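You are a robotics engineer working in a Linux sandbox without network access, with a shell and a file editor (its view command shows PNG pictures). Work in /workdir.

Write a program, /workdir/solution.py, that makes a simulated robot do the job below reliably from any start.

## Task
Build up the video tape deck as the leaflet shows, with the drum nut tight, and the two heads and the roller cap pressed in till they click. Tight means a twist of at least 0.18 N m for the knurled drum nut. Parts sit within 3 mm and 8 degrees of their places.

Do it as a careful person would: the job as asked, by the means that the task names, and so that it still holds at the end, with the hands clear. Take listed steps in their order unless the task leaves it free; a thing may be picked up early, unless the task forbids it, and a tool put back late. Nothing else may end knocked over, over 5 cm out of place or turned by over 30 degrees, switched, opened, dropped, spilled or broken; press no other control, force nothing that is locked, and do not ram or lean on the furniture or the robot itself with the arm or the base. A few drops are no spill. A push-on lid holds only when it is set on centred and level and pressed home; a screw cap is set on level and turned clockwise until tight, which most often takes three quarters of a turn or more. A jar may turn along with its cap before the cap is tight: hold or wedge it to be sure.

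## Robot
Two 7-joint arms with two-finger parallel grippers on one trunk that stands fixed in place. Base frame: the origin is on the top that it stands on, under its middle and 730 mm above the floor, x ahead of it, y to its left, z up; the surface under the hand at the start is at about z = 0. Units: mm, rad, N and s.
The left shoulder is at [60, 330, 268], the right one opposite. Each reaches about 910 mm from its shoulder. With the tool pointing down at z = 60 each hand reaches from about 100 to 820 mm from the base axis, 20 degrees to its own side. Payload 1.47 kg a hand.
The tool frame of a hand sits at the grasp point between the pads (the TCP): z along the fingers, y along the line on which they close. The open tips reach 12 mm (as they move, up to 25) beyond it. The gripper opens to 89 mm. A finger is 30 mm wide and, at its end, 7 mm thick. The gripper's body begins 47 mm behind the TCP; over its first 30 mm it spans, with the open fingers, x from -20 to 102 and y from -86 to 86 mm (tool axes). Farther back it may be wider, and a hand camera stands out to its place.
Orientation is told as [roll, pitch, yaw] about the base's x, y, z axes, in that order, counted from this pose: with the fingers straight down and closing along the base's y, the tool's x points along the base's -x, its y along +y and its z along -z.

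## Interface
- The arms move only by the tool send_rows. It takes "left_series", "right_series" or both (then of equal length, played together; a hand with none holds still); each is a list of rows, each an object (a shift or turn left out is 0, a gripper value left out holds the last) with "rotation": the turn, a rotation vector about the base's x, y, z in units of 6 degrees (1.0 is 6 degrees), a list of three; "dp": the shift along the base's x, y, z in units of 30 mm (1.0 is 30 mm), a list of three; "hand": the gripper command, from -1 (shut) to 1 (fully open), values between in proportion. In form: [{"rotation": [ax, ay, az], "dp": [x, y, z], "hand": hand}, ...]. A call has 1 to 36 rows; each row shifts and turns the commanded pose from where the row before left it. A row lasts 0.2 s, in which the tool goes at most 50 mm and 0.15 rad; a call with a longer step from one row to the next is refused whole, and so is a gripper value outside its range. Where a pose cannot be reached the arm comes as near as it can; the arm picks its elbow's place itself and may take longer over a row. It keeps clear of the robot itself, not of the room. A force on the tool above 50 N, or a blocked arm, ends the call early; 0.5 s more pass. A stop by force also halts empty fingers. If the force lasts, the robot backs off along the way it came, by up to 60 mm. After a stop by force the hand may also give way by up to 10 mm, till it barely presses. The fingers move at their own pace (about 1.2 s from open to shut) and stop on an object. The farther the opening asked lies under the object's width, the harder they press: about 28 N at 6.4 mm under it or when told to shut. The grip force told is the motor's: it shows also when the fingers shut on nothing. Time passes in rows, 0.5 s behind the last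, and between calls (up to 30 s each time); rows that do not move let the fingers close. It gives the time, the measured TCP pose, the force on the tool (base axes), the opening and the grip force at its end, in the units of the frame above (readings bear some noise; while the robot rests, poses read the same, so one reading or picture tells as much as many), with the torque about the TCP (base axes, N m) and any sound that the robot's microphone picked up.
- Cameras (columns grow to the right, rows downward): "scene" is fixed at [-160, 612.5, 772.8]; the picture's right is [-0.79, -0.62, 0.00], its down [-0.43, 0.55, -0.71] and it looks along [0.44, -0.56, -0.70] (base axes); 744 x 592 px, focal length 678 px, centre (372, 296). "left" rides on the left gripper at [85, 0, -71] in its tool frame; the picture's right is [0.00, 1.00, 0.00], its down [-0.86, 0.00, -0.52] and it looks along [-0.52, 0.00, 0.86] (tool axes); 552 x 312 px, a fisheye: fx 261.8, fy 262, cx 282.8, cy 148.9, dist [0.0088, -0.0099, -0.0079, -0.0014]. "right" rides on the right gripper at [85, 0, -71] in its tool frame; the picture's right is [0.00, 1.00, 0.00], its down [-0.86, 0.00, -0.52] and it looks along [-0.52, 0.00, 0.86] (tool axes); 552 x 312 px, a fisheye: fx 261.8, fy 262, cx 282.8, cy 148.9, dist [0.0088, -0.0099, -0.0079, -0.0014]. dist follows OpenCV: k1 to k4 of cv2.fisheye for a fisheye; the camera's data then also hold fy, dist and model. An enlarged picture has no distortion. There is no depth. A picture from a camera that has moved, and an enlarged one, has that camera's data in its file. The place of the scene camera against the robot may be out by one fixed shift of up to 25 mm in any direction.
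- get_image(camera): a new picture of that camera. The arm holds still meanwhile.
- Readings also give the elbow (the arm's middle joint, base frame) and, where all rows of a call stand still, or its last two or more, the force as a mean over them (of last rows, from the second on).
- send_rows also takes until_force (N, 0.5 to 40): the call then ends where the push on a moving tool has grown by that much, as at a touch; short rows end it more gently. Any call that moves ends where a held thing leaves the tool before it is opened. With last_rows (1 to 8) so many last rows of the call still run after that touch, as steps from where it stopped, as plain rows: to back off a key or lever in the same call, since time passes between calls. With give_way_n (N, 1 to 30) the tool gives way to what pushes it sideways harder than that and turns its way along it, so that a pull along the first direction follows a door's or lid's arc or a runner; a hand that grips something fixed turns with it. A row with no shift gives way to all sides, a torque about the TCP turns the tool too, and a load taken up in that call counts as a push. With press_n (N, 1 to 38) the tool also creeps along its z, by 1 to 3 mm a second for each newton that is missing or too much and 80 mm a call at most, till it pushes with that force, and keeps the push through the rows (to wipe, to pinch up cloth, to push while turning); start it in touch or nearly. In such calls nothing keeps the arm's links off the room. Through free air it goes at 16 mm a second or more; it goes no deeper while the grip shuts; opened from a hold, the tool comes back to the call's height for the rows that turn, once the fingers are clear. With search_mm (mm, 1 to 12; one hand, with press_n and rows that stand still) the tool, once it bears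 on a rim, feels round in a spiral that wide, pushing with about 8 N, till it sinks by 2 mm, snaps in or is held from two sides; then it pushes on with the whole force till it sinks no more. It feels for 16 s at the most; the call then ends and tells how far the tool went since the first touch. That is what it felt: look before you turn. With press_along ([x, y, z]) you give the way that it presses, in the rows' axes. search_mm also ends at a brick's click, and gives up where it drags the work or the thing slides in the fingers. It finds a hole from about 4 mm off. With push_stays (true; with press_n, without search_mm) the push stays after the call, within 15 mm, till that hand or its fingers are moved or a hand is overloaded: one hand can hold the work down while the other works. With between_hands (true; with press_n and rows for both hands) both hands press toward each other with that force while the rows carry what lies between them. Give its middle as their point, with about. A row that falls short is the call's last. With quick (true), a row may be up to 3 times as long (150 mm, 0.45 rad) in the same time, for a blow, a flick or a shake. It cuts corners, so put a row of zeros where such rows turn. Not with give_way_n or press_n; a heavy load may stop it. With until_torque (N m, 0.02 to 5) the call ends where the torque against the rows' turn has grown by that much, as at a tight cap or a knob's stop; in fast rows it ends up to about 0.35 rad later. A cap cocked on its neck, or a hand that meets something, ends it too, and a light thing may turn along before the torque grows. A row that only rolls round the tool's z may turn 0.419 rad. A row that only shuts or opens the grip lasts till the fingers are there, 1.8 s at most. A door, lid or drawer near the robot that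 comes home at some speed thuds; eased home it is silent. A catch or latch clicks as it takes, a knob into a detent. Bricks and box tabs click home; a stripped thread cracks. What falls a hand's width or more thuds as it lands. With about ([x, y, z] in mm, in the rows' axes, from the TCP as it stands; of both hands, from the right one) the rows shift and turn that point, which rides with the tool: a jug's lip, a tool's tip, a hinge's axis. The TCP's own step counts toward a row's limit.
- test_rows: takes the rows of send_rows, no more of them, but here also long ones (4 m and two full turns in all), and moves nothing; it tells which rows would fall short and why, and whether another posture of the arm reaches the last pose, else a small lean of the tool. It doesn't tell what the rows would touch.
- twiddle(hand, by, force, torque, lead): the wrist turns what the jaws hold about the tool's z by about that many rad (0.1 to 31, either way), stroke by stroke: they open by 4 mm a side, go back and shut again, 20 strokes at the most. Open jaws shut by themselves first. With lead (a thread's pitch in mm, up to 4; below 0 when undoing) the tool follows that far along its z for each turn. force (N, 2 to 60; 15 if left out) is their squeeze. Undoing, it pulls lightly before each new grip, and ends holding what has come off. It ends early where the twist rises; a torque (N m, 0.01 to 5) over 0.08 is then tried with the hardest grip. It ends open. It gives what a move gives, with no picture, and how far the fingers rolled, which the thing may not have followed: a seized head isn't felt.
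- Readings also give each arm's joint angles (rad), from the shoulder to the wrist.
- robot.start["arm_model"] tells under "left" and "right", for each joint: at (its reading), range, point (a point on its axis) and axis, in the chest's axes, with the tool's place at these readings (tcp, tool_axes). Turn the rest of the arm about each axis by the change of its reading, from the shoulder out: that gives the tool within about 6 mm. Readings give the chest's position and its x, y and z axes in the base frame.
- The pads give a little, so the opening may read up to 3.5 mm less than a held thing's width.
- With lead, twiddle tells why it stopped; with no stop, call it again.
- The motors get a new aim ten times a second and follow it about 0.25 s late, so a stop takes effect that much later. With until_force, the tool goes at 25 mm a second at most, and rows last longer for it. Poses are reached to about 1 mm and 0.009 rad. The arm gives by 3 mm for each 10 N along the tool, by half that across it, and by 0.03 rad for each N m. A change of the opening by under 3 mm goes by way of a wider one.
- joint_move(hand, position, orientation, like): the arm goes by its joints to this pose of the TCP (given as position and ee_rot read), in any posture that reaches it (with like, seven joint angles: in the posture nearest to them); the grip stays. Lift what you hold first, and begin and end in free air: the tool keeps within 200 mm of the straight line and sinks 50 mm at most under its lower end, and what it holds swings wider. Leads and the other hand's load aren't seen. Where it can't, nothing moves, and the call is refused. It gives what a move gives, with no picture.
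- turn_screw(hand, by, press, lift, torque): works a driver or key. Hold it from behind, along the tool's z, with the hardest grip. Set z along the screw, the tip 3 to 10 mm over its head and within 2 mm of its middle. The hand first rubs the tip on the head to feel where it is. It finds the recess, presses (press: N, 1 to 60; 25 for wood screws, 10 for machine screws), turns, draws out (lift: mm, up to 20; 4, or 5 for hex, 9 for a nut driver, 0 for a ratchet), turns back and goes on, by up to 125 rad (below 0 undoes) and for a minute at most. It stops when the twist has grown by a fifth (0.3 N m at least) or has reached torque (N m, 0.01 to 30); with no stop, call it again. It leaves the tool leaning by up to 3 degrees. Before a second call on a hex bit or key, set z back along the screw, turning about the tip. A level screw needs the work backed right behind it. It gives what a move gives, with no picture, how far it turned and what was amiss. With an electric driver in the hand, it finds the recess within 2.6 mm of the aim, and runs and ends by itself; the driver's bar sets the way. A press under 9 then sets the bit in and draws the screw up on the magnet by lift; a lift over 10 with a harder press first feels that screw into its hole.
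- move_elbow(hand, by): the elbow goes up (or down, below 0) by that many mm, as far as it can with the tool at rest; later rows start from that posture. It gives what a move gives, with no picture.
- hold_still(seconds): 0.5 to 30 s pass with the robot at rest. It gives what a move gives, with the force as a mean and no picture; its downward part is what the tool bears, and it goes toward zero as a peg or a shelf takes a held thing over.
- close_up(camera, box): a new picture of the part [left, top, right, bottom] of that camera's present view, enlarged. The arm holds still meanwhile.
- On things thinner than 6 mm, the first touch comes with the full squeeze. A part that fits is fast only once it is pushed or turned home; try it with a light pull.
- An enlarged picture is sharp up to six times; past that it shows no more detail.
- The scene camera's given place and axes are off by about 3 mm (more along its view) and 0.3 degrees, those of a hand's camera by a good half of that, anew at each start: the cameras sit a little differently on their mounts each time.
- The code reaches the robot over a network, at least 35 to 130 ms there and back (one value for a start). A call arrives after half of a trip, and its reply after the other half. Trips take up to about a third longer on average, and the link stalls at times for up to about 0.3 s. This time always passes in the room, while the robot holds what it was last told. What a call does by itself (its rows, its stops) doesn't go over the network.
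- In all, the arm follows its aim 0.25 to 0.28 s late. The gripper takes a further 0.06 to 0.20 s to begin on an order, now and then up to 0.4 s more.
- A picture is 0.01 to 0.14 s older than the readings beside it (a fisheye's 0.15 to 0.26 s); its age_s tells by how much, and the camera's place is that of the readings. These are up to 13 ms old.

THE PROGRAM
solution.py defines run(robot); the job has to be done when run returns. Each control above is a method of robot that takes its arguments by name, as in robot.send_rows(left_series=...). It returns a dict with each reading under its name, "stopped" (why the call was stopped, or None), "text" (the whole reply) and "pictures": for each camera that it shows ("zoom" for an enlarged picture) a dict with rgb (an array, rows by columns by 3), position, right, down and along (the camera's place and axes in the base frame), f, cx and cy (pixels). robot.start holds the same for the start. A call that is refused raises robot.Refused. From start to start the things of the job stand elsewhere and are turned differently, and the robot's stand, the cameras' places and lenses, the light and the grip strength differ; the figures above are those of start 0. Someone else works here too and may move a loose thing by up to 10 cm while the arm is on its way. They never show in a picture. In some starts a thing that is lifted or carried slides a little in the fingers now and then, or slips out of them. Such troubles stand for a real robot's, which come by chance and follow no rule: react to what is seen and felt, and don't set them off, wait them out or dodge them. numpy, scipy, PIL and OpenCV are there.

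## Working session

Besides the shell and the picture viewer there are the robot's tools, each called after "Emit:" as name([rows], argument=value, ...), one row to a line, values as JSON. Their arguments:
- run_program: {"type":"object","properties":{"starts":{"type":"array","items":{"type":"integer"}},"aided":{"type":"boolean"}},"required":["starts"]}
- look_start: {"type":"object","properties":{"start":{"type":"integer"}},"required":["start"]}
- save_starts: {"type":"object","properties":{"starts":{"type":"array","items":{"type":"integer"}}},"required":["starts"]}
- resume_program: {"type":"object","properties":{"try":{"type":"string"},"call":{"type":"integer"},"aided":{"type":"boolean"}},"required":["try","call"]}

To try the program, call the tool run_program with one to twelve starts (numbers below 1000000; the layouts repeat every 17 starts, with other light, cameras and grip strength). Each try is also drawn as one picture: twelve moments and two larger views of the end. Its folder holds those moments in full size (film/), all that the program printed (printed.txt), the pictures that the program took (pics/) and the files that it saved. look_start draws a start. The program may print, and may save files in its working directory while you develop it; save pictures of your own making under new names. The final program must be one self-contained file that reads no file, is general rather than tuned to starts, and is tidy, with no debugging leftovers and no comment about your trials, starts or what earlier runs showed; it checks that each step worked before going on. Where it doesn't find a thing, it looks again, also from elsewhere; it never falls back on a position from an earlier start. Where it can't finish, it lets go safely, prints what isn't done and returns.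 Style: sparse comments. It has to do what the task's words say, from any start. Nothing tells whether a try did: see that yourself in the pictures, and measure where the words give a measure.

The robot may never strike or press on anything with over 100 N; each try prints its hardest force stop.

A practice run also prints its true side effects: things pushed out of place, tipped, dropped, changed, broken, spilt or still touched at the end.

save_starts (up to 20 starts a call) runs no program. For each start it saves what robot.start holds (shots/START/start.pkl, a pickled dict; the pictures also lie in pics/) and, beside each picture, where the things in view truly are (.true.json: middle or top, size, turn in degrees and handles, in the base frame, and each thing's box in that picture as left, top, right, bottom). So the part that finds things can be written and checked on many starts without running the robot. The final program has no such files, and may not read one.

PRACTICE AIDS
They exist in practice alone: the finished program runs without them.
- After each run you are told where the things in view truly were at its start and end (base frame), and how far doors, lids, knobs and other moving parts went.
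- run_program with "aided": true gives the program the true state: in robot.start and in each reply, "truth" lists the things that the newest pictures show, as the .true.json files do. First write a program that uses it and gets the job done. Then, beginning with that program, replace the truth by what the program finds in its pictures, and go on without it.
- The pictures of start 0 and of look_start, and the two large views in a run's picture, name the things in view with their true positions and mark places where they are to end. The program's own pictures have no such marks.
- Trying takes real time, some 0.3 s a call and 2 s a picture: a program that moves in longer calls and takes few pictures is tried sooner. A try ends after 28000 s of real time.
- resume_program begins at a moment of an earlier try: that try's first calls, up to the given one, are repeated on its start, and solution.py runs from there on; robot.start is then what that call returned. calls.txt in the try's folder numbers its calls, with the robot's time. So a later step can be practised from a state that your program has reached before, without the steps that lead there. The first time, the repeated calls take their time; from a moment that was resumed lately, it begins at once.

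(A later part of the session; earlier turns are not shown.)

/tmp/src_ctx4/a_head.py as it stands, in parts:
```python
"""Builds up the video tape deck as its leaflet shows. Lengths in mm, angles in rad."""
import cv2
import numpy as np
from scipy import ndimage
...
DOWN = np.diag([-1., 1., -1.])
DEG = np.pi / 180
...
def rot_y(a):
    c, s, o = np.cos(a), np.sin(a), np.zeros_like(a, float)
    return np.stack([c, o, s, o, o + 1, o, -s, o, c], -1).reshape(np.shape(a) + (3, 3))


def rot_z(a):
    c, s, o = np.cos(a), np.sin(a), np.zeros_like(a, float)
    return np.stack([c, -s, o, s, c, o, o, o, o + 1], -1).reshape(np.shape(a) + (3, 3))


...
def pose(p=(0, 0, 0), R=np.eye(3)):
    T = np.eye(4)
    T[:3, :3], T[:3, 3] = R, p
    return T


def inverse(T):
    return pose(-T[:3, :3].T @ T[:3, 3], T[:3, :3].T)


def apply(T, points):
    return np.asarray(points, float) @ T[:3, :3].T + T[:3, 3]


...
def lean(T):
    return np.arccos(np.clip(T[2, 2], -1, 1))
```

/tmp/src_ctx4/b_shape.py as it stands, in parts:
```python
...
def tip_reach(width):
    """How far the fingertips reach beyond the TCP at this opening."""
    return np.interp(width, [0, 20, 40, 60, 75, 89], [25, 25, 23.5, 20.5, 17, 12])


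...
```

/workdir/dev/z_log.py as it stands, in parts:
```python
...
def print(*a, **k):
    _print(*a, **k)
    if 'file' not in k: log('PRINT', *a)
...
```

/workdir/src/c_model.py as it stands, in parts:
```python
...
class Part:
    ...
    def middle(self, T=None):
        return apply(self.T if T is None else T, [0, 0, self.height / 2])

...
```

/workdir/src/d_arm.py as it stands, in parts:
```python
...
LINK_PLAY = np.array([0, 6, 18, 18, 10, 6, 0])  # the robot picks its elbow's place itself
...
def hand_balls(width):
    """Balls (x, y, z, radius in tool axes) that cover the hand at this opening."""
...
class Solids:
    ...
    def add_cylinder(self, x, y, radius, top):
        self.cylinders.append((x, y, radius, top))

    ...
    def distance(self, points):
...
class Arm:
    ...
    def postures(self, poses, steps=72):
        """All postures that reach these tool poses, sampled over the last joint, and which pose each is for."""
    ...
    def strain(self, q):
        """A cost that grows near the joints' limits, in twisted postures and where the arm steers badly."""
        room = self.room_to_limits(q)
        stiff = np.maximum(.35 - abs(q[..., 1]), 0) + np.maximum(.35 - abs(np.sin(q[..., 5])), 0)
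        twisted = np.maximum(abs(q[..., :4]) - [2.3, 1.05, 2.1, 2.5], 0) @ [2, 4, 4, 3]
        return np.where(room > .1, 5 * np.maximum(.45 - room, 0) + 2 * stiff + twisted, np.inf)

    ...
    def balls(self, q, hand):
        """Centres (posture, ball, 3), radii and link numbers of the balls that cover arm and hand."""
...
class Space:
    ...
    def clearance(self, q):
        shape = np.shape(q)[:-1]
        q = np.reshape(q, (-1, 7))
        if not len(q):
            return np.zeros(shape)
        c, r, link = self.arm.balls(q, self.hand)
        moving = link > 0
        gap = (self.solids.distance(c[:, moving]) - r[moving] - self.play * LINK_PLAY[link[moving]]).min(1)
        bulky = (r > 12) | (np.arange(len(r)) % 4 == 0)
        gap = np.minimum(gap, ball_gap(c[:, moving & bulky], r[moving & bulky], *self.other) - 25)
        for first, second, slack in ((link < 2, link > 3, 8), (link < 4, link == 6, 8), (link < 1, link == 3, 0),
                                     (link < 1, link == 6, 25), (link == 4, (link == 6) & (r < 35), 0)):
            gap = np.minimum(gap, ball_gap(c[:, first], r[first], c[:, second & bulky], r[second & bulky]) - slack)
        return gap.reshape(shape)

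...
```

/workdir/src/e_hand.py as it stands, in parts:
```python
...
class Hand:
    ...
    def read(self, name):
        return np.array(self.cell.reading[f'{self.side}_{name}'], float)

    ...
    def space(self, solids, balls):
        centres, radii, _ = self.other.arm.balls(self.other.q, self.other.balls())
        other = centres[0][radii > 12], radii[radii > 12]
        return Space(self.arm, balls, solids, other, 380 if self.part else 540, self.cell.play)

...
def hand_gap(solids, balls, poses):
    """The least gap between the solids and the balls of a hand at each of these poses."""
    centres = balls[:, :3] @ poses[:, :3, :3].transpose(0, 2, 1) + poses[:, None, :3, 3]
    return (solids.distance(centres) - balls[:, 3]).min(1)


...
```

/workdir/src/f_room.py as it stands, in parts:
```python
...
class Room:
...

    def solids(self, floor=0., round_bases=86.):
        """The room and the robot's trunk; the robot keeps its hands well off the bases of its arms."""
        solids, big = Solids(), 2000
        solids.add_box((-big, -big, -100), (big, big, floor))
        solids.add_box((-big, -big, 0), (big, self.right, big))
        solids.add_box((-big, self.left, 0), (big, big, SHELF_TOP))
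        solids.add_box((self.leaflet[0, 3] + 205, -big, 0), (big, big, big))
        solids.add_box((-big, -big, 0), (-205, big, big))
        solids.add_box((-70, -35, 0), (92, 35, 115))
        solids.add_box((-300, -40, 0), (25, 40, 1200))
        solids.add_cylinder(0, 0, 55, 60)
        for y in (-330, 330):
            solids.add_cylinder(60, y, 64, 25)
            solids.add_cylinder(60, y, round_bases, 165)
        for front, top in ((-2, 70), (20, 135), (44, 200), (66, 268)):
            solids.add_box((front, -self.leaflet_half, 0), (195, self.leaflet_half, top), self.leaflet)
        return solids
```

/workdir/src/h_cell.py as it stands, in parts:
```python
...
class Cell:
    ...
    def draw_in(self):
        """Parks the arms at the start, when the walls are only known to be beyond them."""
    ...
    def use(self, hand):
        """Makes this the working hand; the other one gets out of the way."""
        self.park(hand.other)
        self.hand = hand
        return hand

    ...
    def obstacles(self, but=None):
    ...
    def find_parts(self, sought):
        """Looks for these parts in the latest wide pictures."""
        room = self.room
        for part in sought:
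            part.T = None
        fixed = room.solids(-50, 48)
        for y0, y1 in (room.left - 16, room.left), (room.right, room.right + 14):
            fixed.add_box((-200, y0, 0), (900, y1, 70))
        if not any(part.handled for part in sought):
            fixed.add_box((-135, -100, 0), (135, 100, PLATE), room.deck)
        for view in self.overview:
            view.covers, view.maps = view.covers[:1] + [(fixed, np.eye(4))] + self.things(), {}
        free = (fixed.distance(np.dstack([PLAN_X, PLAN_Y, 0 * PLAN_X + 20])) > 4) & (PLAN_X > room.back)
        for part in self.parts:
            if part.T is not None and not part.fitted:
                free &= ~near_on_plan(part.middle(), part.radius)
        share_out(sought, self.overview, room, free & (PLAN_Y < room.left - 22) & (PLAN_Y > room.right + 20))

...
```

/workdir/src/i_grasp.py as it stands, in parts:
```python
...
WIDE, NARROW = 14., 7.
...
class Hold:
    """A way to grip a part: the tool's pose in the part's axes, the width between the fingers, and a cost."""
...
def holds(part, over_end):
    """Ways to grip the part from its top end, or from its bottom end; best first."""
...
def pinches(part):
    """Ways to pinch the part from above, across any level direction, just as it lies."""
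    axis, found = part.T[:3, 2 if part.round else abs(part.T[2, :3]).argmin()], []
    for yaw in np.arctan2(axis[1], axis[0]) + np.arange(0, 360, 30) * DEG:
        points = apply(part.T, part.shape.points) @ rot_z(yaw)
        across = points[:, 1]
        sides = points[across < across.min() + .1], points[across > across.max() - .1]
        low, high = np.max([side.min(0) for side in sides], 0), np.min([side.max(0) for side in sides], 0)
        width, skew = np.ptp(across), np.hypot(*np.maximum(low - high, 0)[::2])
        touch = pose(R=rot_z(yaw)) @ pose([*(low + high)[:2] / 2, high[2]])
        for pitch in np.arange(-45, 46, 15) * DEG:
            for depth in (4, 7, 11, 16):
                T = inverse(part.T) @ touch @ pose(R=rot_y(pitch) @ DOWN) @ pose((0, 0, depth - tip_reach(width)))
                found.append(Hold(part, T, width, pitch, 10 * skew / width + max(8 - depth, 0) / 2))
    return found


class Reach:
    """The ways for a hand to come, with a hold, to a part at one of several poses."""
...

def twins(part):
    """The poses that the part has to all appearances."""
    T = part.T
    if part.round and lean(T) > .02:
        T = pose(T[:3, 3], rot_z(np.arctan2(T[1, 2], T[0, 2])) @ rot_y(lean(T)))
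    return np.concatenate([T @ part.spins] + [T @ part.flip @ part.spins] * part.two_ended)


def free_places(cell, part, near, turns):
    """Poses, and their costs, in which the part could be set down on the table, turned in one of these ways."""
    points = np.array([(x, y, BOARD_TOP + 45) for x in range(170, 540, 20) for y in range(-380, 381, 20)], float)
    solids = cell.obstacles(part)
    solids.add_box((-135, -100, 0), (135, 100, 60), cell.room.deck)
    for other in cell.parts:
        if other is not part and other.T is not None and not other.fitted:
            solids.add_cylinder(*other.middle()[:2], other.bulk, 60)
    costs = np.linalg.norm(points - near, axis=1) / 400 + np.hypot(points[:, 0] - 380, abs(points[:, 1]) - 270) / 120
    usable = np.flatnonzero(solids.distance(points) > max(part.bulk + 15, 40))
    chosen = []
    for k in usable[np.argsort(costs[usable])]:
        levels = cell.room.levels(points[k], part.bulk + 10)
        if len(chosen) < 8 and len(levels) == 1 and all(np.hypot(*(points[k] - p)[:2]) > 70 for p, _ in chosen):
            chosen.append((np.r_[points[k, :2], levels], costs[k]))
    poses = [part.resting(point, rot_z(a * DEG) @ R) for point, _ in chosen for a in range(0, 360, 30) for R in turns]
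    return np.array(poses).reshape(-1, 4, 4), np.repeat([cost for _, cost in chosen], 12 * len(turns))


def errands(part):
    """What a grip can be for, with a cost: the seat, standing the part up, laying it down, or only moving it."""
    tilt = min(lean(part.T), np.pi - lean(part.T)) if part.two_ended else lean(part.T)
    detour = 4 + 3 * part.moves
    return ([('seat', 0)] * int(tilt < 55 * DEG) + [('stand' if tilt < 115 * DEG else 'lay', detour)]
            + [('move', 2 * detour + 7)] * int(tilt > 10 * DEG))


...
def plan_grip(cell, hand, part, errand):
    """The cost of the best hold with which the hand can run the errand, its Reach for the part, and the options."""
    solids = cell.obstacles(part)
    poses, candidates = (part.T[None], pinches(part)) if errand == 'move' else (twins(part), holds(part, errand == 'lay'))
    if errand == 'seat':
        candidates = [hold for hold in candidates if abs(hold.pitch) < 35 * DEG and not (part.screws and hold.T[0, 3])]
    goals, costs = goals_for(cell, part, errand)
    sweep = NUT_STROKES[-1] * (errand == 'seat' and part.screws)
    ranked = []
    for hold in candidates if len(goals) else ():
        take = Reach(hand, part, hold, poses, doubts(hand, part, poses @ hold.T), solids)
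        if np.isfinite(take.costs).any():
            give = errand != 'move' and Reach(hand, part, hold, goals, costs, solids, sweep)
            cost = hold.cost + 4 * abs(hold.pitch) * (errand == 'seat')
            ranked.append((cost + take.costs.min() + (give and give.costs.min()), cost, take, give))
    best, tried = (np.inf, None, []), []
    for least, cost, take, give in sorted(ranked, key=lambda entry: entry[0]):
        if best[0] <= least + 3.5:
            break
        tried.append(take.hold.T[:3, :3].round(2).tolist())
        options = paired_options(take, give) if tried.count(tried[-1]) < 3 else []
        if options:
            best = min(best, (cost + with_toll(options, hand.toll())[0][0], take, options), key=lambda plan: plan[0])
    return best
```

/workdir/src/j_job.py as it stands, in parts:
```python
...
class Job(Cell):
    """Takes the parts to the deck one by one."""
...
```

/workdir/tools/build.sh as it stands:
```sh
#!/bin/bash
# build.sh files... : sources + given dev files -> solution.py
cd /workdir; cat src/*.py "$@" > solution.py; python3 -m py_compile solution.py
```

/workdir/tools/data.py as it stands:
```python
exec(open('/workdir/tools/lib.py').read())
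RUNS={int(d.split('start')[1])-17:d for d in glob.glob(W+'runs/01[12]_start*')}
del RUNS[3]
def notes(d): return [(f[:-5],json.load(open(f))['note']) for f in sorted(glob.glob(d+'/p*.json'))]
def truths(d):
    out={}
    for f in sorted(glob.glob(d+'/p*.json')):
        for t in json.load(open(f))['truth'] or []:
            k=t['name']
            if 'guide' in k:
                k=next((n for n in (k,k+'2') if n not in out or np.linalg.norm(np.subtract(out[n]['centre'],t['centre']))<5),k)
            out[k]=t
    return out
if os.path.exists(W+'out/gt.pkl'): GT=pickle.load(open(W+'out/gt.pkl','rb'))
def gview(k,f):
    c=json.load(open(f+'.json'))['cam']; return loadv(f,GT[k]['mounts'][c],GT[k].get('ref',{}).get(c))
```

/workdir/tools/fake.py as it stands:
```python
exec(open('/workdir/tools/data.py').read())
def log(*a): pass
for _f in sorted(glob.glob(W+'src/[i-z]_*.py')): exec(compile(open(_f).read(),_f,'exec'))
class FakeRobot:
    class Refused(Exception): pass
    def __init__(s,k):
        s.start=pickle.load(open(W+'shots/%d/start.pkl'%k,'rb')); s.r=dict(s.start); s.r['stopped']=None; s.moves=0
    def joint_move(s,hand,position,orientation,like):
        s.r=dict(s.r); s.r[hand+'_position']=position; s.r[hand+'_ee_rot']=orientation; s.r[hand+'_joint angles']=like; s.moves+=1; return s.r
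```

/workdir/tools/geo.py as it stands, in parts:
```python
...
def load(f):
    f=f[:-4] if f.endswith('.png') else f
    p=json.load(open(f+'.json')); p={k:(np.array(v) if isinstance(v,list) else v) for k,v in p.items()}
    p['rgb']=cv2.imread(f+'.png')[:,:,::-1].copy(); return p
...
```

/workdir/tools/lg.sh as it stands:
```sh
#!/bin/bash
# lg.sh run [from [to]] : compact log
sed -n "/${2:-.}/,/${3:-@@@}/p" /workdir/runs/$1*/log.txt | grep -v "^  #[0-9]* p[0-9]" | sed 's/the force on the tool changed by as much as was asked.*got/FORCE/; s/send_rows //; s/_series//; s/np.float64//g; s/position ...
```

View /workdir/out/ref.png

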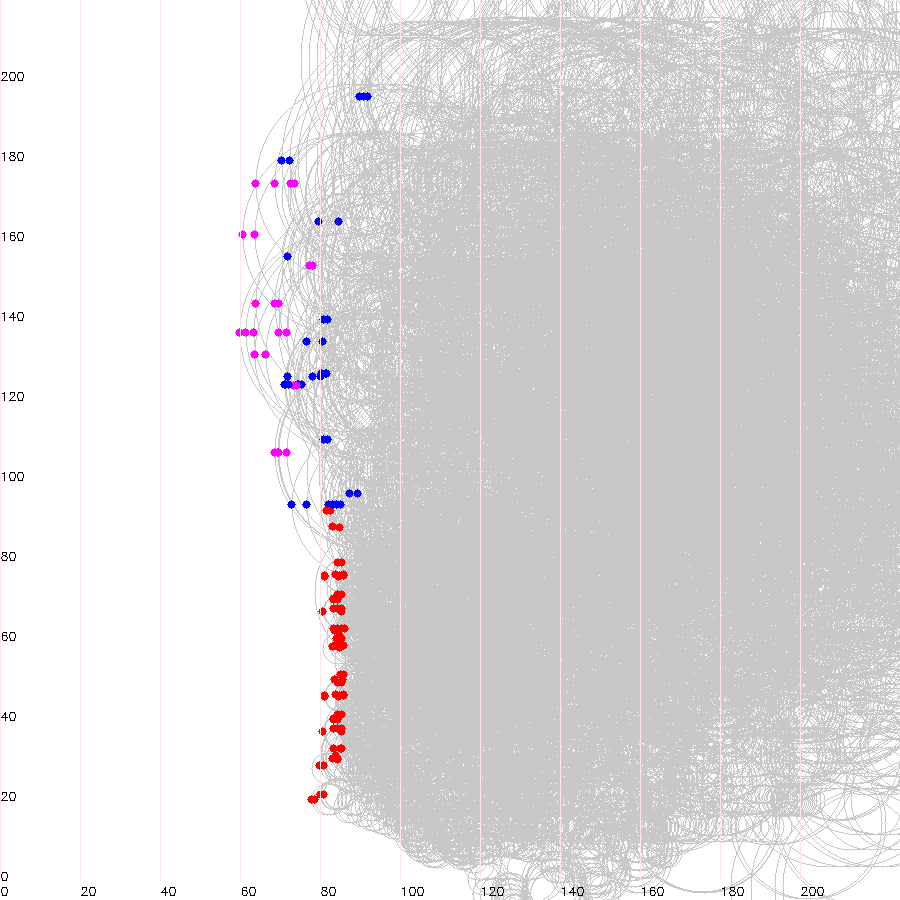

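```bash
cd /workdir && python3 - <<'EOF'
def sub(f,a,b):
    s=open(f).read(); assert s.count(a)==1,(f,a,s.count(a)); open(f,'w').write(s.replace(a,b))
sub('src/f_room.py','round_bases=86.','round_bases=84.')
sub('src/f_room.py','solids.add_cylinder(60, y, round_bases, 165)','solids.add_cylinder(60, y, round_bases, 90)\n            solids.add_cylinder(60, y, round_bases - 12, 165)')
sub('src/h_cell.py','room.solids(-50, 48)','room.solids(-50, 52)')
sub('src/d_arm.py','(link < 1, link == 6, 25)','(link < 1, link == 6, 16 + 15 * self.play)')
EOF
cat > tools/t_one.py <<'EOF'
exec(open('/workdir/tools/fake.py').read())
np.set_printoptions(precision=1,suppress=True,linewidth=200)
for a in sys.argv[1:]:
    k,i=map(int,a.split(':'))
    c=Job(FakeRobot(k)); c.draw_in()
    c.room.__dict__.update(pickle.load(open(W+'out/surv%d.pkl'%k,'rb'))[0])
    for j,(p,g) in enumerate(zip(c.parts,GT[k]['parts'])): p.T=g['T']; p.fitted=j<i
    p=c.parts[i]; print(k,p.name,p.middle(),'lean %.0f'%(lean(p.T)/DEG),p.T[:3,2],'walls',c.room.left,c.room.right,c.room.leaflet[:3,3])
    for play in (1,.25):
        c.play=play
        for e,_ in errands(p):
            for h in c.hands:
                t0=time.time(); r=plan_grip(c,c.use(h),p,e); print('  ',play,e,h.side,r[1] and ('%.1f'%r[0],'pitch %.0f'%(r[1].hold.pitch/DEG),r[1].hold.T[:3,3]),'%.1fs'%(time.time()-t0))
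EOF
export OMP_NUM_THREADS=1 OPENBLAS_NUM_THREADS=1; (python3 tools/t_one.py 1:4 1:10 5:11 > /tmp/a.txt 2>&1 &  python3 tools/t_one.py 5:5 5:7 11:5 > /tmp/b.txt 2>&1; wait); cat /tmp/a.txt /tmp/b.txt
```

```text
1 drum nut [168.  354.5  12.2] lean 46 [-0.7  0.3  0.7] walls 445.0 -543.0 [508. -80.   0.]
   1 seat left None 0.0s
   1 seat right None 0.0s
   1 stand left None 0.7s
   1 stand right None 0.7s
   1 move left ('11.8', 'pitch 45', array([-23.9,   0.1,  11.4])) 4.0s
   1 move right ('8.5', 'pitch 45', array([-23.9,   0.1,  11.4])) 3.3s
   0.25 seat left None 0.0s
   0.25 seat right None 0.0s
   0.25 stand left None 0.5s
   0.25 stand right None 0.5s
   0.25 move left ('10.4', 'pitch 45', array([-23.9,   0.1,  11.4])) 3.1s
   0.25 move right ('8.5', 'pitch 45', array([-23.9,   0.1,  11.4])) 3.7s
1 large gear [  45. -456.   10.] lean 0 [0. 0. 1.] walls 445.0 -543.0 [508. -80.   0.]
   1 seat left None 0.7s
   1 seat right None 0.8s
   1 stand left None 2.2s
   1 stand right None 2.2s
   0.25 seat left None 0.7s
   0.25 seat right None 0.9s
   0.25 stand left None 2.2s
   0.25 stand right None 2.1s
5 clutch wheel [ 165.2 -313.8   16.8] lean 25 [-0.4 -0.   0.9] walls 445.0 -543.0 [502.  -62.7   0. ]
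   1 seat left None 0.3s
   1 seat right None 0.3s
   1 stand left None 0.6s
   1 stand right None 0.6s
   1 move left None 3.6s
   1 move right None 3.8s
   0.25 seat left None 0.2s
   0.25 seat right None 0.2s
   0.25 stand left None 0.5s
   0.25 stand right None 0.5s
   0.25 move left None 3.1s
   0.25 move right None 3.0s
5 pinch roller [ 355.  -468.4   10.7] lean 88 [ 0.1 -1.   0. ] walls 445.0 -543.0 [502.  -62.7   0. ]
   1 stand left None 1.9s
   1 stand right None 1.8s
   1 move left None 4.0s
   1 move right None 3.8s
   0.25 stand left None 2.2s
   0.25 stand right None 2.1s
   0.25 move left None 3.8s
   0.25 move right None 4.1s
5 guide roller [374.9 129.8   6.7] lean 92 [ 0.4  0.9 -0. ] walls 445.0 -543.0 [502.  -62.7   0. ]
   1 stand left None 1.7s
   1 stand right None 1.8s
   1 move left None 3.7s
   1 move right None 3.7s
   0.25 stand left None 1.9s
   0.25 stand right None 2.1s
   0.25 move left None 3.9s
   0.25 move right None 4.2s
11 pinch roller [ 160.8 -351.3   19.7] lean 0 [0. 0. 1.] walls 496.0 -495.0 [511.    4.3   0. ]
   1 seat left ('9.5', 'pitch -15', array([-11.4,   0. ,  33.9])) 1.9s
   1 seat right ('12.7', 'pitch -30', array([-17.4,   0. ,  32. ])) 2.4s
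   1 stand left ('8.3', 'pitch -15', array([-11.4,   0. ,  33.9])) 4.5s
   1 stand right ('9.8', 'pitch -30', array([-12.4,   0. ,  35. ])) 5.4s
   0.25 seat left ('9.5', 'pitch -15', array([-11.4,   0. ,  33.9])) 1.6s
   0.25 seat right ('12.4', 'pitch -30', array([-17.4,   0. ,  35. ])) 1.9s
   0.25 stand left ('8.3', 'pitch -15', array([-11.4,   0. ,  33.9])) 3.3s
   0.25 stand right ('9.4', 'pitch -30', array([-12.4,   0. ,  35. ])) 4.0s
```

```bash
cd /workdir && cat > /tmp/t_dbg.py <<'EOF'
exec(open('/workdir/tools/fake.py').read())
np.set_printoptions(precision=1,suppress=True,linewidth=200)
for a in sys.argv[1:]:
    k,i=map(int,a.split(':'))
    c=Job(FakeRobot(k)); c.draw_in()
    c.room.__dict__.update(pickle.load(open(W+'out/surv%d.pkl'%k,'rb'))[0])
    for j,(p,g) in enumerate(zip(c.parts,GT[k]['parts'])): p.T=g['T']; p.fitted=j<i
    p=c.parts[i]; s=c.obstacles(p)
    print(p.name,p.middle(),'deck',c.room.deck[:3,3],[b[:3,3] for b in c.room.boards],[apply(inverse(b),p.middle()) for b in c.room.boards],s.distance(p.middle()[None]))
    print([(o.name,o.middle()) for o in c.parts if not o.fitted and np.linalg.norm(o.middle()-p.middle())<100])
    n=0;m=0
    for h in pinches(p):
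        r=Reach(c.hands[0],p,h,p.T[None],np.zeros(1),s); n+=np.isfinite(r.costs).any(); m+=hand_gap(s,r.bulk,r.grips)[0]>3
    print(n,m)
EOF
python3 /tmp/t_dbg.py 5:7 5:5 5:11; ls -la out/surv5.pkl; W=250 tools/lg.sh 016_start56 | grep "plan\|PRINT\|>> take" | sed -n 1,200p | awk '{printf "%s;", $0} END {print ""}' | cut -c1-5000
```

```text
guide roller [374.9 129.8   6.7] deck [267.6 -44.1   0. ] [array([320.5, 255.3,   0. ]), array([ 322.9, -343. ,    0. ])] [array([-125.5,  -54.2,    6.7]), array([471.4, -63.9,   6.7])] [6.7]
[('guide roller', array([374.9, 129.8,   6.7])), ('guide roller', array([409.1, 179.8,  21.6]))]
0 193
pinch roller [ 355.  -468.4   10.7] deck [267.6 -44.1   0. ] [array([320.5, 255.3,   0. ]), array([ 322.9, -343. ,    0. ])] [array([-723.7,  -33.8,   10.7]), array([-126.1,  -28.9,   10.7])] [10.7]
[('pinch roller', array([ 355. , -468.4,   10.7]))]
0 154
clutch wheel [ 165.2 -313.8   16.8] deck [267.6 -44.1   0. ] [array([320.5, 255.3,   0. ]), array([ 322.9, -343. ,    0. ])] [array([-568.9,  155.9,   16.8]), array([ 33.2, 157. ,  16.8])] [10.5]
[('clutch wheel', array([ 165.2, -313.8,   16.8]))]
0 32
-rw-r--r-- 1 agent agent 3175 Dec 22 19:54 out/surv5.pkl
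 plan left seat ('4.9' 'pitch -15' array([-6.47 0.  42.03]) (18.0)) 1s;>> take sound head; plan left seat ('5.2' 'pitch 15' array([ 6.47 0.  42.03]) (18.0)) 3s;>> take erase head; plan left seat ('7.8' 'pitch -15' array([-5.38 0.  27.97]) (58.0)) 3s; plan right seat ('5.4' 'pitch 0' array([ 0.  0.  27.8]) (58.0)) 2s;>> take lower drum; plan left seat ('2.3' 'pitch 0' array([ 0.  0.  24.8]) (58.0)) 2s;>> take head drum; plan left seat ('5.2' 'pitch 0' array([ 0.  0.  28.55]) (26.0)) 0s;>> take drum nut; plan right stand None 2s; plan left stand None 2s; plan right move ('6.8' 'pitch -90' array([-19.85 0.  18. ]) (22.0)) 2s;>> take pinch roller; plan left stand ('10.5' 'pitch -30' array([-17.42 0.  32.02]) (22.0)) 4s; plan right stand ('11.2' 'pitch 60' array([21.52 0.  28.42]) (22.0)) 2s;>> take pinch roller; plan left seat ('4.1' 'pitch 0' array([ 0.  0.  33.85]) (22.0)) 4s;>> take pinch roller; plan right seat ('6.1' 'pitch 0' array([ 0. 0. 31.]) (16.0)) 1s;>> take roller cap;PRINT roller cap: the right arm finds no free way;PRINT roller cap: the right arm finds no free way; plan right seat ('5.4' 'pitch 0' array([ 0. 0. 31.]) (16.0)) 1s;>> take roller cap; plan left stand None 1s; plan right stand None 1s; plan left move ('4.2' 'pitch -90' array([-20. 0. 23.]) (15.0)) 1s;>> take guide roller; plan left stand ('14.6' 'pitch -45' array([-22.68 0.  31.28]) (15.0)) 2s; plan right stand ('15.5' 'pitch -45' array([-22.68 0.  31.28]) (15.0)) 2s;>> take guide roller; plan left seat ('2.9' 'pitch 0' array([ 0. 0. 36.]) (15.0)) 3s;>> take guide roller; plan left seat ('2.6' 'pitch 0' array([ 0. 0. 33.]) (15.0)) 5s;>> take guide roller; plan right seat ('8.7' 'pitch -15' array([-6.47 0.  39.03]) (15.8)) 2s; plan left seat None 1s;>> take small gear; plan right seat ('3.8' 'pitch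 0' array([ 0. 0. 36.]) (15.8)) 1s;>> take large gear;PRINT large gear: the right arm finds no free way; plan right seat None 2s; plan left seat None 1s; plan right stand None 3s; plan left stand ('10.6' 'pitch -45' array([-7.68 0.  39.28]) (15.4)) 3s;>> take clutch wheel;PRINT clutch wheel: the hand does not get to its place; plan right seat None 1s; plan left seat None 1s; plan right stand None 3s; plan left stand ('14.6' 'pitch -45' array([-7.68 0.  39.28]) (15.4)) 3s;>> take clutch wheel;PRINT clutch wheel: the hand does not get to its place; plan right seat None 1s; plan left seat None 1s; plan right stand None 3s; plan left stand None 3s; plan right move ('7.0' 'pitch -60' array([-16.65 0.  36.49]) (15.4)) 3s;>> take clutch wheel;PRINT clutch wheel: the hand does not get to its place; plan right seat None 1s; plan left seat None 1s; plan right stand None 3s; plan left stand None 3s; plan right move ('8.0' 'pitch 75' array([19.15 0.  31.96]) (15.4)) 2s; plan left move None 2s;>> take clutch wheel; plan right seat ('5.3' 'pitch 0' array([ 0. 0. 36.]) (15.4)) 1s;>> take clutch wheel; plan right seat ('2.6' 'pitch 0' array([ 0. 0. 36.]) (16.6)) 2s;>> take black reel; plan right seat ('3.6' 'pitch 0' array([ 0. 0. 36.]) (16.6)) 2s;>> take grey reel;PRINT the deck is built;PRINT 1068 calls 137 pics 1747 s real 1983 s sim;
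```

```bash
cd /workdir && python3 - <<'EOF'
def sub(f,a,b):
    s=open(f).read(); assert s.count(a)==1,(f,a,s.count(a)); open(f,'w').write(s.replace(a,b))
sub('src/i_grasp.py','''        for pitch in np.arange(-45, 46, 15) * DEG:
            for depth in (4, 7, 11, 16):
                T = inverse(part.T) @ touch @ pose(R=rot_y(pitch) @ DOWN) @ pose((0, 0, depth - tip_reach(width)))
                found.append(Hold(part, T, width, pitch, 10 * skew / width + max(8 - depth, 0) / 2))
''','''        for pitch, offset, depth in product(np.arange(-44, 45, 22) * DEG, (0, -9, 9), (4, 7, 12)):
            T = inverse(part.T) @ touch @ pose(R=rot_y(pitch) @ DOWN) @ pose((offset, 0, depth - tip_reach(width)))
            found.append(Hold(part, T, width, pitch, 1 + 10 * skew / width + abs(offset) / 8 + max(8 - depth, 0) / 2))
''')
sub('src/a_head.py','import cv2\n','from itertools import product\n\nimport cv2\n')
sub('src/i_grasp.py','''    solids = cell.obstacles(part)
    poses, candidates = (part.T[None], pinches(part)) if errand == 'move' else (twins(part), holds(part, errand == 'lay'))
    if errand == 'seat':
        candidates = [hold for hold in candidates if abs(hold.pitch) < 35 * DEG and not (part.screws and hold.T[0, 3])]
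''','''    solids, candidates = cell.obstacles(part), holds(part, errand == 'lay')
    if errand == 'seat':
        candidates = [hold for hold in candidates if abs(hold.pitch) < 35 * DEG and not (part.screws and hold.T[0, 3])]
    candidates = [(hold, twins(part)) for hold in candidates]
    if errand == 'move':
        candidates += [(hold, part.T[None]) for hold in pinches(part)]
''')
sub('src/i_grasp.py','    for hold in candidates if len(goals)','    for hold, poses in candidates if len(goals)')
EOF
cat > /tmp/t_dbg.py <<'EOF'
exec(open('/workdir/tools/fake.py').read())
np.set_printoptions(precision=1,suppress=True,linewidth=200)
k,i=1,10
c=Job(FakeRobot(k)); c.draw_in(); c.play=.25
c.room.__dict__.update(pickle.load(open(W+'out/surv%d.pkl'%k,'rb'))[0])
for j,(p,g) in enumerate(zip(c.parts,GT[k]['parts'])): p.T=g['T']; p.fitted=j<i
p=c.parts[i]; s=c.obstacles(p); hand=c.hands[1]; out=[]
for h in holds(p,False):
    G=twins(p)@h.T; b=hand_balls(h.width+NARROW); gap=hand_gap(s,b,G); ok=np.flatnonzero(gap>-4)
    if not len(ok): continue
    q,ix=hand.arm.postures(G[ok],72)
    if not len(q): continue
    sp=hand.space(s,b[b[:,3]>12]); cl=sp.clearance(q); st=hand.arm.strain(q)
    for kk in np.unique(ix):
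        m=np.flatnonzero(ix==kk); j=m[cl[m].argmax()]
        C,r,link=hand.arm.balls(q[j],b); d=s.distance(C[0])-r-.25*LINK_PLAY[link]; d[link==0]=99
        out.append((min(cl[j],gap[ok[kk]]+2),h.pitch/DEG,h.T[:3,3],ok[kk]*15,gap[ok[kk]],cl[j],st[j],link[d.argmin()],C[0][d.argmin()],r[d.argmin()],d.min(),q[j]))
for o in sorted(out,key=lambda o:-o[0])[:14]: print(*[('%.1f'%x if isinstance(x,float) else x) for x in o])
EOF
export OMP_NUM_THREADS=1 OPENBLAS_NUM_THREADS=1; (python3 tools/t_one.py 5:11 5:7 > /tmp/a.txt 2>&1 &  python3 /tmp/t_dbg.py > /tmp/b.txt 2>&1; wait); cat /tmp/a.txt /tmp/b.txt
```

```text
5 clutch wheel [ 165.2 -313.8   16.8] lean 25 [-0.4 -0.   0.9] walls 445.0 -543.0 [502.  -62.7   0. ]
   1 seat left None 0.2s
   1 seat right None 0.3s
   1 stand left None 0.6s
   1 stand right None 0.6s
   1 move left ('8.9', 'pitch 75', array([19.1,  0. , 32. ])) 6.2s
   1 move right ('9.3', 'pitch 90', array([20.,  0., 26.])) 6.6s
   0.25 seat left None 0.2s
   0.25 seat right None 0.2s
   0.25 stand left None 0.4s
   0.25 stand right None 0.6s
   0.25 move left ('8.9', 'pitch 75', array([19.1,  0. , 32. ])) 5.5s
   0.25 move right ('9.8', 'pitch 75', array([19.1,  0. , 32. ])) 6.7s
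5 guide roller [374.9 129.8   6.7] lean 92 [ 0.4  0.9 -0. ] walls 445.0 -543.0 [502.  -62.7   0. ]
   1 stand left None 2.2s
   1 stand right None 2.1s
   1 move left ('5.4', 'pitch 90', array([25.,  0., 18.])) 8.6s
   1 move right ('5.7', 'pitch 90', array([25.,  0., 18.])) 8.2s
   0.25 stand left None 2.2s
   0.25 stand right None 2.2s
   0.25 move left ('5.4', 'pitch 90', array([25.,  0., 18.])) 9.0s
   0.25 move right ('5.7', 'pitch 90', array([25.,  0., 18.])) 8.1s
-0.1 -45.0 [-7.7  0.  39.3] 0 3.7 -0.1 3.1 5 [-162.6 -459.6  239.2] 41.0 -0.1 [-1.4 -0.6 -1.4  3.  -0.2  1.   0.8]
-0.1 45.0 [ 7.7  0.  39.3] 180 5.6 -0.1 3.1 5 [-162.6 -459.6  239.2] 41.0 -0.1 [-1.5 -0.4 -1.1  3.   0.1  1.  -2.6]
-3.1 60.0 [16.7  0.  36.5] 0 -3.1 -3.1 2.2 6 [ 106.2 -418.5   62.6] 19.0 -3.1 [ 1.1  0.8 -1.2  2.9  0.4  1.1  2.3]
-5.7 45.0 [ 7.7  0.  39.3] 345 1.8 -5.7 3.0 5 [ 246.5 -506.2  239.2] 41.0 -5.7 [ 1.1  0.7 -1.7  3.   0.3  1.   2.3]
-5.7 -45.0 [-7.7  0.  39.3] 165 1.8 -5.7 4.5 5 [ 246.5 -506.2  239.2] 41.0 -5.7 [ 1.2  1.6 -1.3  2.9  1.   1.6 -1.5]
-5.8 -30.0 [-2.5  0.  40.2] 15 8.7 -5.8 3.1 5 [  -8.  -505.3  289.3] 42.0 -5.8 [-0.1  1.  -1.9  3.   1.1  1.6 -0.2]
-5.9 0.0 [-5.  0. 36.] 135 -1.9 -5.9 3.2 5 [ 111.8 -505.4  282.8] 42.0 -5.9 [-0.2 -0.6 -1.   3.   2.3 -0.6 -2.8]
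-5.9 0.0 [-5.  0. 39.] 135 -1.9 -5.9 3.2 5 [ 111.8 -505.4  285.8] 42.0 -5.9 [-0.3 -0.6 -1.   3.   2.3 -0.7 -2.8]
-6.4 0.0 [ 5.  0. 39.] 45 1.2 -6.4 3.2 5 [ 105.4 -505.9  285.8] 42.0 -6.4 [-0.4 -0.5 -0.9  3.   2.4 -0.6 -1.3]
-6.4 0.0 [ 5.  0. 36.] 45 1.2 -6.4 3.3 5 [ 105.4 -505.9  282.8] 42.0 -6.4 [-0.4 -0.5 -0.9  3.   2.4 -0.6 -1.3]
-6.5 0.0 [ 0.  0. 39.] 30 -2.3 -6.5 3.3 5 [ 105.  -506.   285.8] 42.0 -6.5 [-0.3 -0.6 -1.   3.   2.3 -0.6 -1. ]
-6.6 0.0 [ 5.  0. 36.] 315 -0.1 -6.6 3.2 5 [ 111.3 -506.1  282.8] 42.0 -6.6 [-0.3 -0.6 -1.   3.   2.3 -0.6  0.4]
-6.6 0.0 [ 5.  0. 39.] 315 1.3 -6.6 3.2 5 [ 111.3 -506.1  285.8] 42.0 -6.6 [-0.3 -0.6 -1.   3.   2.3 -0.7  0.4]
-6.6 0.0 [10.  0. 36.] 330 -3.3 -6.6 3.2 5 [ 117.4 -506.1  282.8] 42.0 -6.6 [-0.2 -0.6 -1.   3.   2.3 -0.6  0.1]
```

View /workdir/shots/1/pics/000_scene.png

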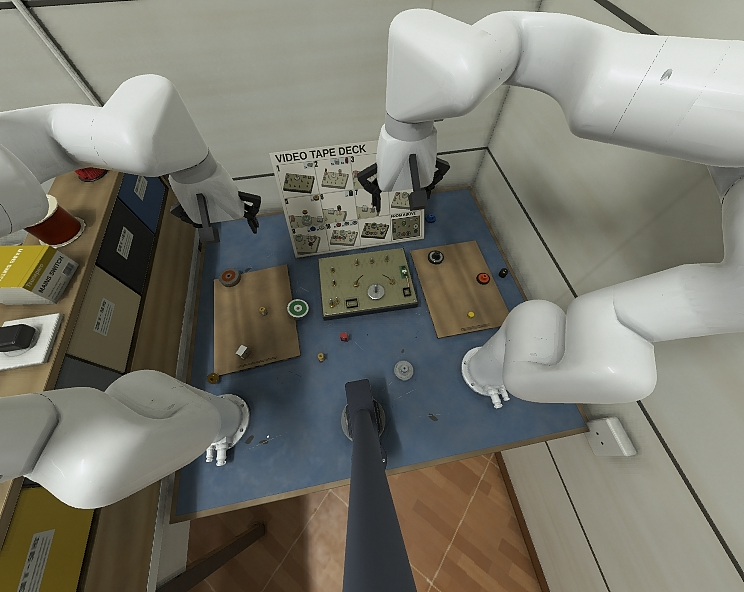

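```bash
cd /workdir && python3 - <<'EOF'
def sub(f,a,b):
    s=open(f).read(); assert s.count(a)==1,(f,a,s.count(a)); open(f,'w').write(s.replace(a,b))
sub('src/i_grasp.py','''def twins(part):
    """The poses that the part has to all appearances."""
    T = part.T
    if part.round and lean(T) > .02:
        T = pose(T[:3, 3], rot_z(np.arctan2(T[1, 2], T[0, 2])) @ rot_y(lean(T)))
    return np.concatenate([T @ part.spins] + [T @ part.flip @ part.spins] * part.two_ended)
''','''def twins(part, finely):
    """The poses that the part has to all appearances."""
    T, spins = part.T, part.spins
    if part.round and lean(T) > .02:
        T = pose(T[:3, 3], rot_z(np.arctan2(T[1, 2], T[0, 2])) @ rot_y(lean(T)))
    if part.round and finely:
        spins = np.concatenate([spins @ pose(R=rot_z(a * DEG)) for a in (0, 3.75, 7.5, 11.25)])
    return np.concatenate([T @ spins] + [T @ part.flip @ spins] * part.two_ended)
''')
sub('src/i_grasp.py','''    candidates = [(hold, twins(part)) for hold in candidates]
''','''    candidates = list(product(candidates, [twins(part, cell.play < 1)]))
''')
sub('src/i_grasp.py','''        candidates += [(hold, part.T[None]) for hold in pinches(part)]
''','''        candidates += product(pinches(part), [part.T[None]])
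''')
EOF
python3 tools/t_one.py 1:10; sed -i 's/twins(p)@/twins(p,True)@/; s/ok\[kk\]\*15/ok[kk]%24*15+ok[kk]\/\/24*3.75/' /tmp/t_dbg.py; python3 /tmp/t_dbg.py
```

```text
1 large gear [  45. -456.   10.] lean 0 [0. 0. 1.] walls 445.0 -543.0 [508. -80.   0.]
   1 seat left None 0.6s
   1 seat right None 0.6s
   1 stand left None 1.5s
   1 stand right None 1.6s
   0.25 seat left None 0.9s
   0.25 seat right None 0.9s
   0.25 stand left None 2.5s
   0.25 stand right ('17.4', 'pitch 60', array([16.7,  0. , 36.5])) 3.8s
6.3 60.0 [16.7  0.  36.5] 352.5 6.3 6.3 4.4 6 [ 110.6 -426.8   62.6] 19.0 6.3 [ 1.3  1.8 -1.1  2.8  1.   1.8  1.6]
3.5 60.0 [11.7  0.  36.5] 352.5 3.5 3.5 2.2 6 [ 105.6 -426.3   62.6] 19.0 3.5 [-2.4 -0.5  1.9  2.9 -0.   1.   2.6]
2.1 -45.0 [-7.7  0.  39.3] 7.5 3.7 2.1 2.7 5 [-160.4 -486.7  239.2] 41.0 2.1 [-1.3 -0.4 -1.2  3.   0.1  1.   0.5]
2.1 45.0 [ 7.7  0.  39.3] 187.5 11.4 2.1 2.7 5 [-160.4 -486.7  239.2] 41.0 2.1 [-1.2 -0.6 -1.5  3.  -0.3  1.  -2.4]
1.6 60.0 [16.7  0.  36.5] 356.2 1.6 1.6 1.9 6 [ 108.5 -422.6   62.6] 19.0 1.6 [ 1.1  1.1 -1.2  2.8  0.6  1.2  2. ]
1.3 -45.0 [-7.7  0.  39.3] 168.8 1.3 1.3 3.1 6 [  95.4 -428.1   76.2] 19.0 1.3 [ 1.2  0.8 -1.6  3.   0.5  1.  -1. ]
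1.3 45.0 [ 7.7  0.  39.3] 348.8 1.3 1.3 5.3 6 [  95.4 -428.1   76.2] 19.0 1.3 [ 1.3  1.8 -1.3  2.9  1.1  1.8  1.6]
0.6 -45.0 [-7.7  0.  39.3] 3.8 3.7 0.6 4.5 5 [-161.9 -473.2  239.2] 41.0 0.6 [ 0.1  0.2 -2.5  3.   0.6  1.1  0.1]
0.6 45.0 [ 7.7  0.  39.3] 183.8 9.4 0.6 2.9 5 [-161.9 -473.2  239.2] 41.0 0.6 [-1.4 -0.4 -1.2  3.   0.1  1.  -2.6]
0.4 -45.0 [-7.7  0.  39.3] 11.2 3.7 0.4 2.5 5 [-157.9 -500.1  239.2] 41.0 0.4 [-0.2  0.2 -2.1  2.9  0.6  1.2  0. ]
0.4 45.0 [ 7.7  0.  39.3] 191.2 5.2 0.4 2.9 5 [-157.9 -500.1  239.2] 41.0 0.4 [ 1.7  0.2  2.1  2.9  0.2  1.  -2.8]
0.1 -45.0 [-7.7  0.  39.3] 356.2 1.9 0.1 3.1 5 [-162.4 -446.   239.2] 41.0 0.1 [-0.3  0.3 -2.2  3.   0.8  1.2  0. ]
0.1 45.0 [ 7.7  0.  39.3] 176.2 1.9 0.1 3.4 5 [-162.4 -446.   239.2] 41.0 0.1 [-1.9 -0.3 -0.7  3.   0.3  1.  -2.8]
-0.1 -45.0 [-7.7  0.  39.3] 0.0 3.7 -0.1 3.1 5 [-162.6 -459.6  239.2] 41.0 -0.1 [-1.4 -0.6 -1.4  3.  -0.2  1.   0.8]
```

```bash
cd /workdir && for r in 56 58 60 62; do grep "   final" runs/016_start$r/log.txt | awk '{printf "%s ", $NF} END {print ""}'; done; echo; cat runs/016_start{56,58,60,62,66,52}/log.txt | grep "   seat" | sed 's/[][,]//g' | awk '{printf "(%s %s %s|%s %s) ", $2,$3,$4,$9,$11} END {print ""}'; echo;  cat runs/016_start{56,58,60,62,66,52}/log.txt | grep "   deck" | sed 's/[][,]//g' | awk '$8<0.55{printf "(%s %s %s|%s %s|%s) ", $2,$3,$7,$8,$9,$16} END {print NR}'; tools/build.sh dev/z_log.py
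```

```text
0.94 0.94 1.07 1.14 1.13 1.25 0.99 0.92 0.93 1.32 0.94 1.13 1.15 1.09 
1.14 1.16 1.04 1.24 1.07 1.40 1.14 0.97 1.05 1.27 0.95 1.24 1.22 1.06 
1.06 1.17 0.97 1.27 1.15 1.28 1.05 0.92 1.05 1.17 0.95 1.23 1.20 1.05 
1.00 1.05 0.98 1.13 1.15 1.32 0.94 0.87 0.96 1.17 0.91 1.16 1.13 1.01 

(0.08 0.08 0.48|0.53 0.88) (-0.11 0.04 1.76|0.81 1.16) (0.03 0.15 0.72|0.64 0.94) (-0.37 -0.11 0.79|0.66 1.14) (-0.18 0.04 0.19|0.78 1.19) (0.03 0.04 0.14|0.69 1.02) (0.01 0.23 -0.42|0.77 1.19) (0.13 -0.21 0.5|0.75 1.09) (-0.05 0.14 0.46|0.74 1.02) (0.04 0.07 0.55|0.71 1.08) (-0.22 -0.02 0.05|0.24 1.17) (-0.03 0.05 0.61|0.66 0.89) (-0.31 0.23 -0.7|0.86 1.31) (0.18 -0.18 0.08|0.73 1.00) (0.01 -0.07 -0.07|0.73 0.81) (-0.04 -0.12 -0.03|0.34 0.86) (0.03 0.03 -0.87|0.70 1.06) (0.1 0.05 0.29|0.69 1.06) (-0.2 0.0 -0.26|0.78 1.36) (-0.03 -0.06 -0.01|0.68 1.00) (-0.09 0.08 1.14|0.76 1.17) (-0.08 -0.07 0.43|0.71 0.95) (-0.01 -0.11 0.72|0.77 1.09) (-0.06 0.09 1.44|0.71 1.00) (0.07 -0.02 0.13|0.56 0.97) (0.14 -0.17 1.35|0.63 1.01) (-0.23 0.44 0.17|0.75 1.18) (0.03 0.12 0.3|0.78 1.06) (-0.08 0.26 -0.2|0.75 0.86) (0.15 -0.01 1.5|0.66 1.24) (-0.06 0.26 0.06|0.53 0.90) (0.06 -0.04 -0.47|0.65 1.04) (0.02 -0.04 -0.05|0.73 1.09) (0.18 -0.04 -0.31|0.84 1.31) (-0.01 -0.04 -0.33|0.67 0.94) (-0.03 -0.26 0.28|0.73 1.22) (-0.13 0.05 0.6|0.70 1.01) (-0.09 0.05 1.01|0.68 0.99) (-0.06 -0.06 -0.24|0.68 1.27) (-0.07 -0.02 1.6|0.56 1.02) (0.05 -0.05 1.5|0.55 0.95) (0.18 -0.08 0.52|0.67 0.99) (0.13 0.39 0.3|0.81 1.24) (0.25 0.16 -0.63|0.53 1.10) (0.02 0.15 -0.64|0.78 1.00) (0.16 0.07 1.0|0.67 1.29) (0.0 -0.13 0.31|0.71 1.24) (-0.18 0.06 -0.16|0.73 1.16) (0.22 -0.07 0.07|0.84 1.39) (0.07 0.21 -0.24|0.66 0.98) (-0.06 0.31 1.0|0.71 1.19) (-0.04 0.15 1.28|0.72 0.95) (-0.25 0.06 0.03|0.77 1.08) (0.08 0.23 -0.14|0.69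 1.26) (0.05 -0.09 -0.55|0.55 1.09) (-0.13 -0.15 0.01|0.66 0.97) (0.24 0.43 -0.65|0.82 1.22) (0.05 0.07 0.16|0.81 1.06) (-0.11 -0.01 -0.05|0.71 1.05) (0.0 -0.19 1.74|0.60 1.15) (0.07 0.0 0.78|0.60 1.13) (0.13 -0.05 -0.7|0.69 1.03) (0.02 0.25 -0.52|0.73 1.10) (-0.04 -0.24 -0.07|0.81 1.30) (0.04 -0.02 1.04|0.56 1.17) (-0.01 0.07 0.38|0.78 1.11) (-0.07 -0.05 0.24|0.69 1.01) (0.15 0.0 0.12|0.81 1.30) 

(0.33 -0.0 0.03|0.53 301|0.52) (0.24 0.17 0.07|0.53 457|0.53) (-0.22 -0.09 0.03|0.52 537|0.52) (0.06 0.04 -0.02|0.47 381|0.48) (-0.22 -0.01 -0.09|0.50 379|0.50) (-0.23 0.22 0.11|0.48 485|0.48) (0.46 -0.37 0.08|0.48 680|0.48) (0.14 0.02 0.06|0.48 391|0.48) (0.01 0.22 0.03|0.52 738|0.52) (0.13 -0.13 -0.01|0.54 502|0.54) (-0.02 0.17 0.03|0.51 640|0.51) (0.36 -0.46 -0.01|0.52 330|0.52) (-0.08 -0.0 0.04|0.54 286|0.55) (0.02 0.09 -0.02|0.53 493|0.53) (0.31 0.16 -0.09|0.53 364|0.53) (-0.07 0.27 0.01|0.52 243|0.52) (-0.22 -0.31 -0.03|0.52 513|0.52) (0.03 0.04 0.02|0.50 310|0.50) (-0.03 -0.05 -0.01|0.54 499|0.54) (0.11 -0.22 0.0|0.53 818|0.53) (-0.07 -0.08 -0.02|0.51 634|0.51) (0.3 0.02 0.15|0.51 589|0.52) (-0.07 -0.12 -0.17|0.44 457|0.44) (-0.16 -0.15 0.04|0.53 408|0.53) (0.03 0.01 0.05|0.54 250|0.53) (-0.22 0.14 0.1|0.54 382|0.54) (0.26 0.08 -0.01|0.53 463|0.54) (-0.16 0.01 -0.06|0.53 301|0.53) (-0.5 0.21 -0.08|0.53 438|0.53) (-0.07 0.16 -0.07|0.53 374|0.53) (-0.14 -0.31 -0.1|0.51 569|0.52) (-0.14 0.06 -0.04|0.54 435|0.53) (0.21 -0.12 -0.03|0.53 331|0.52) 135
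```

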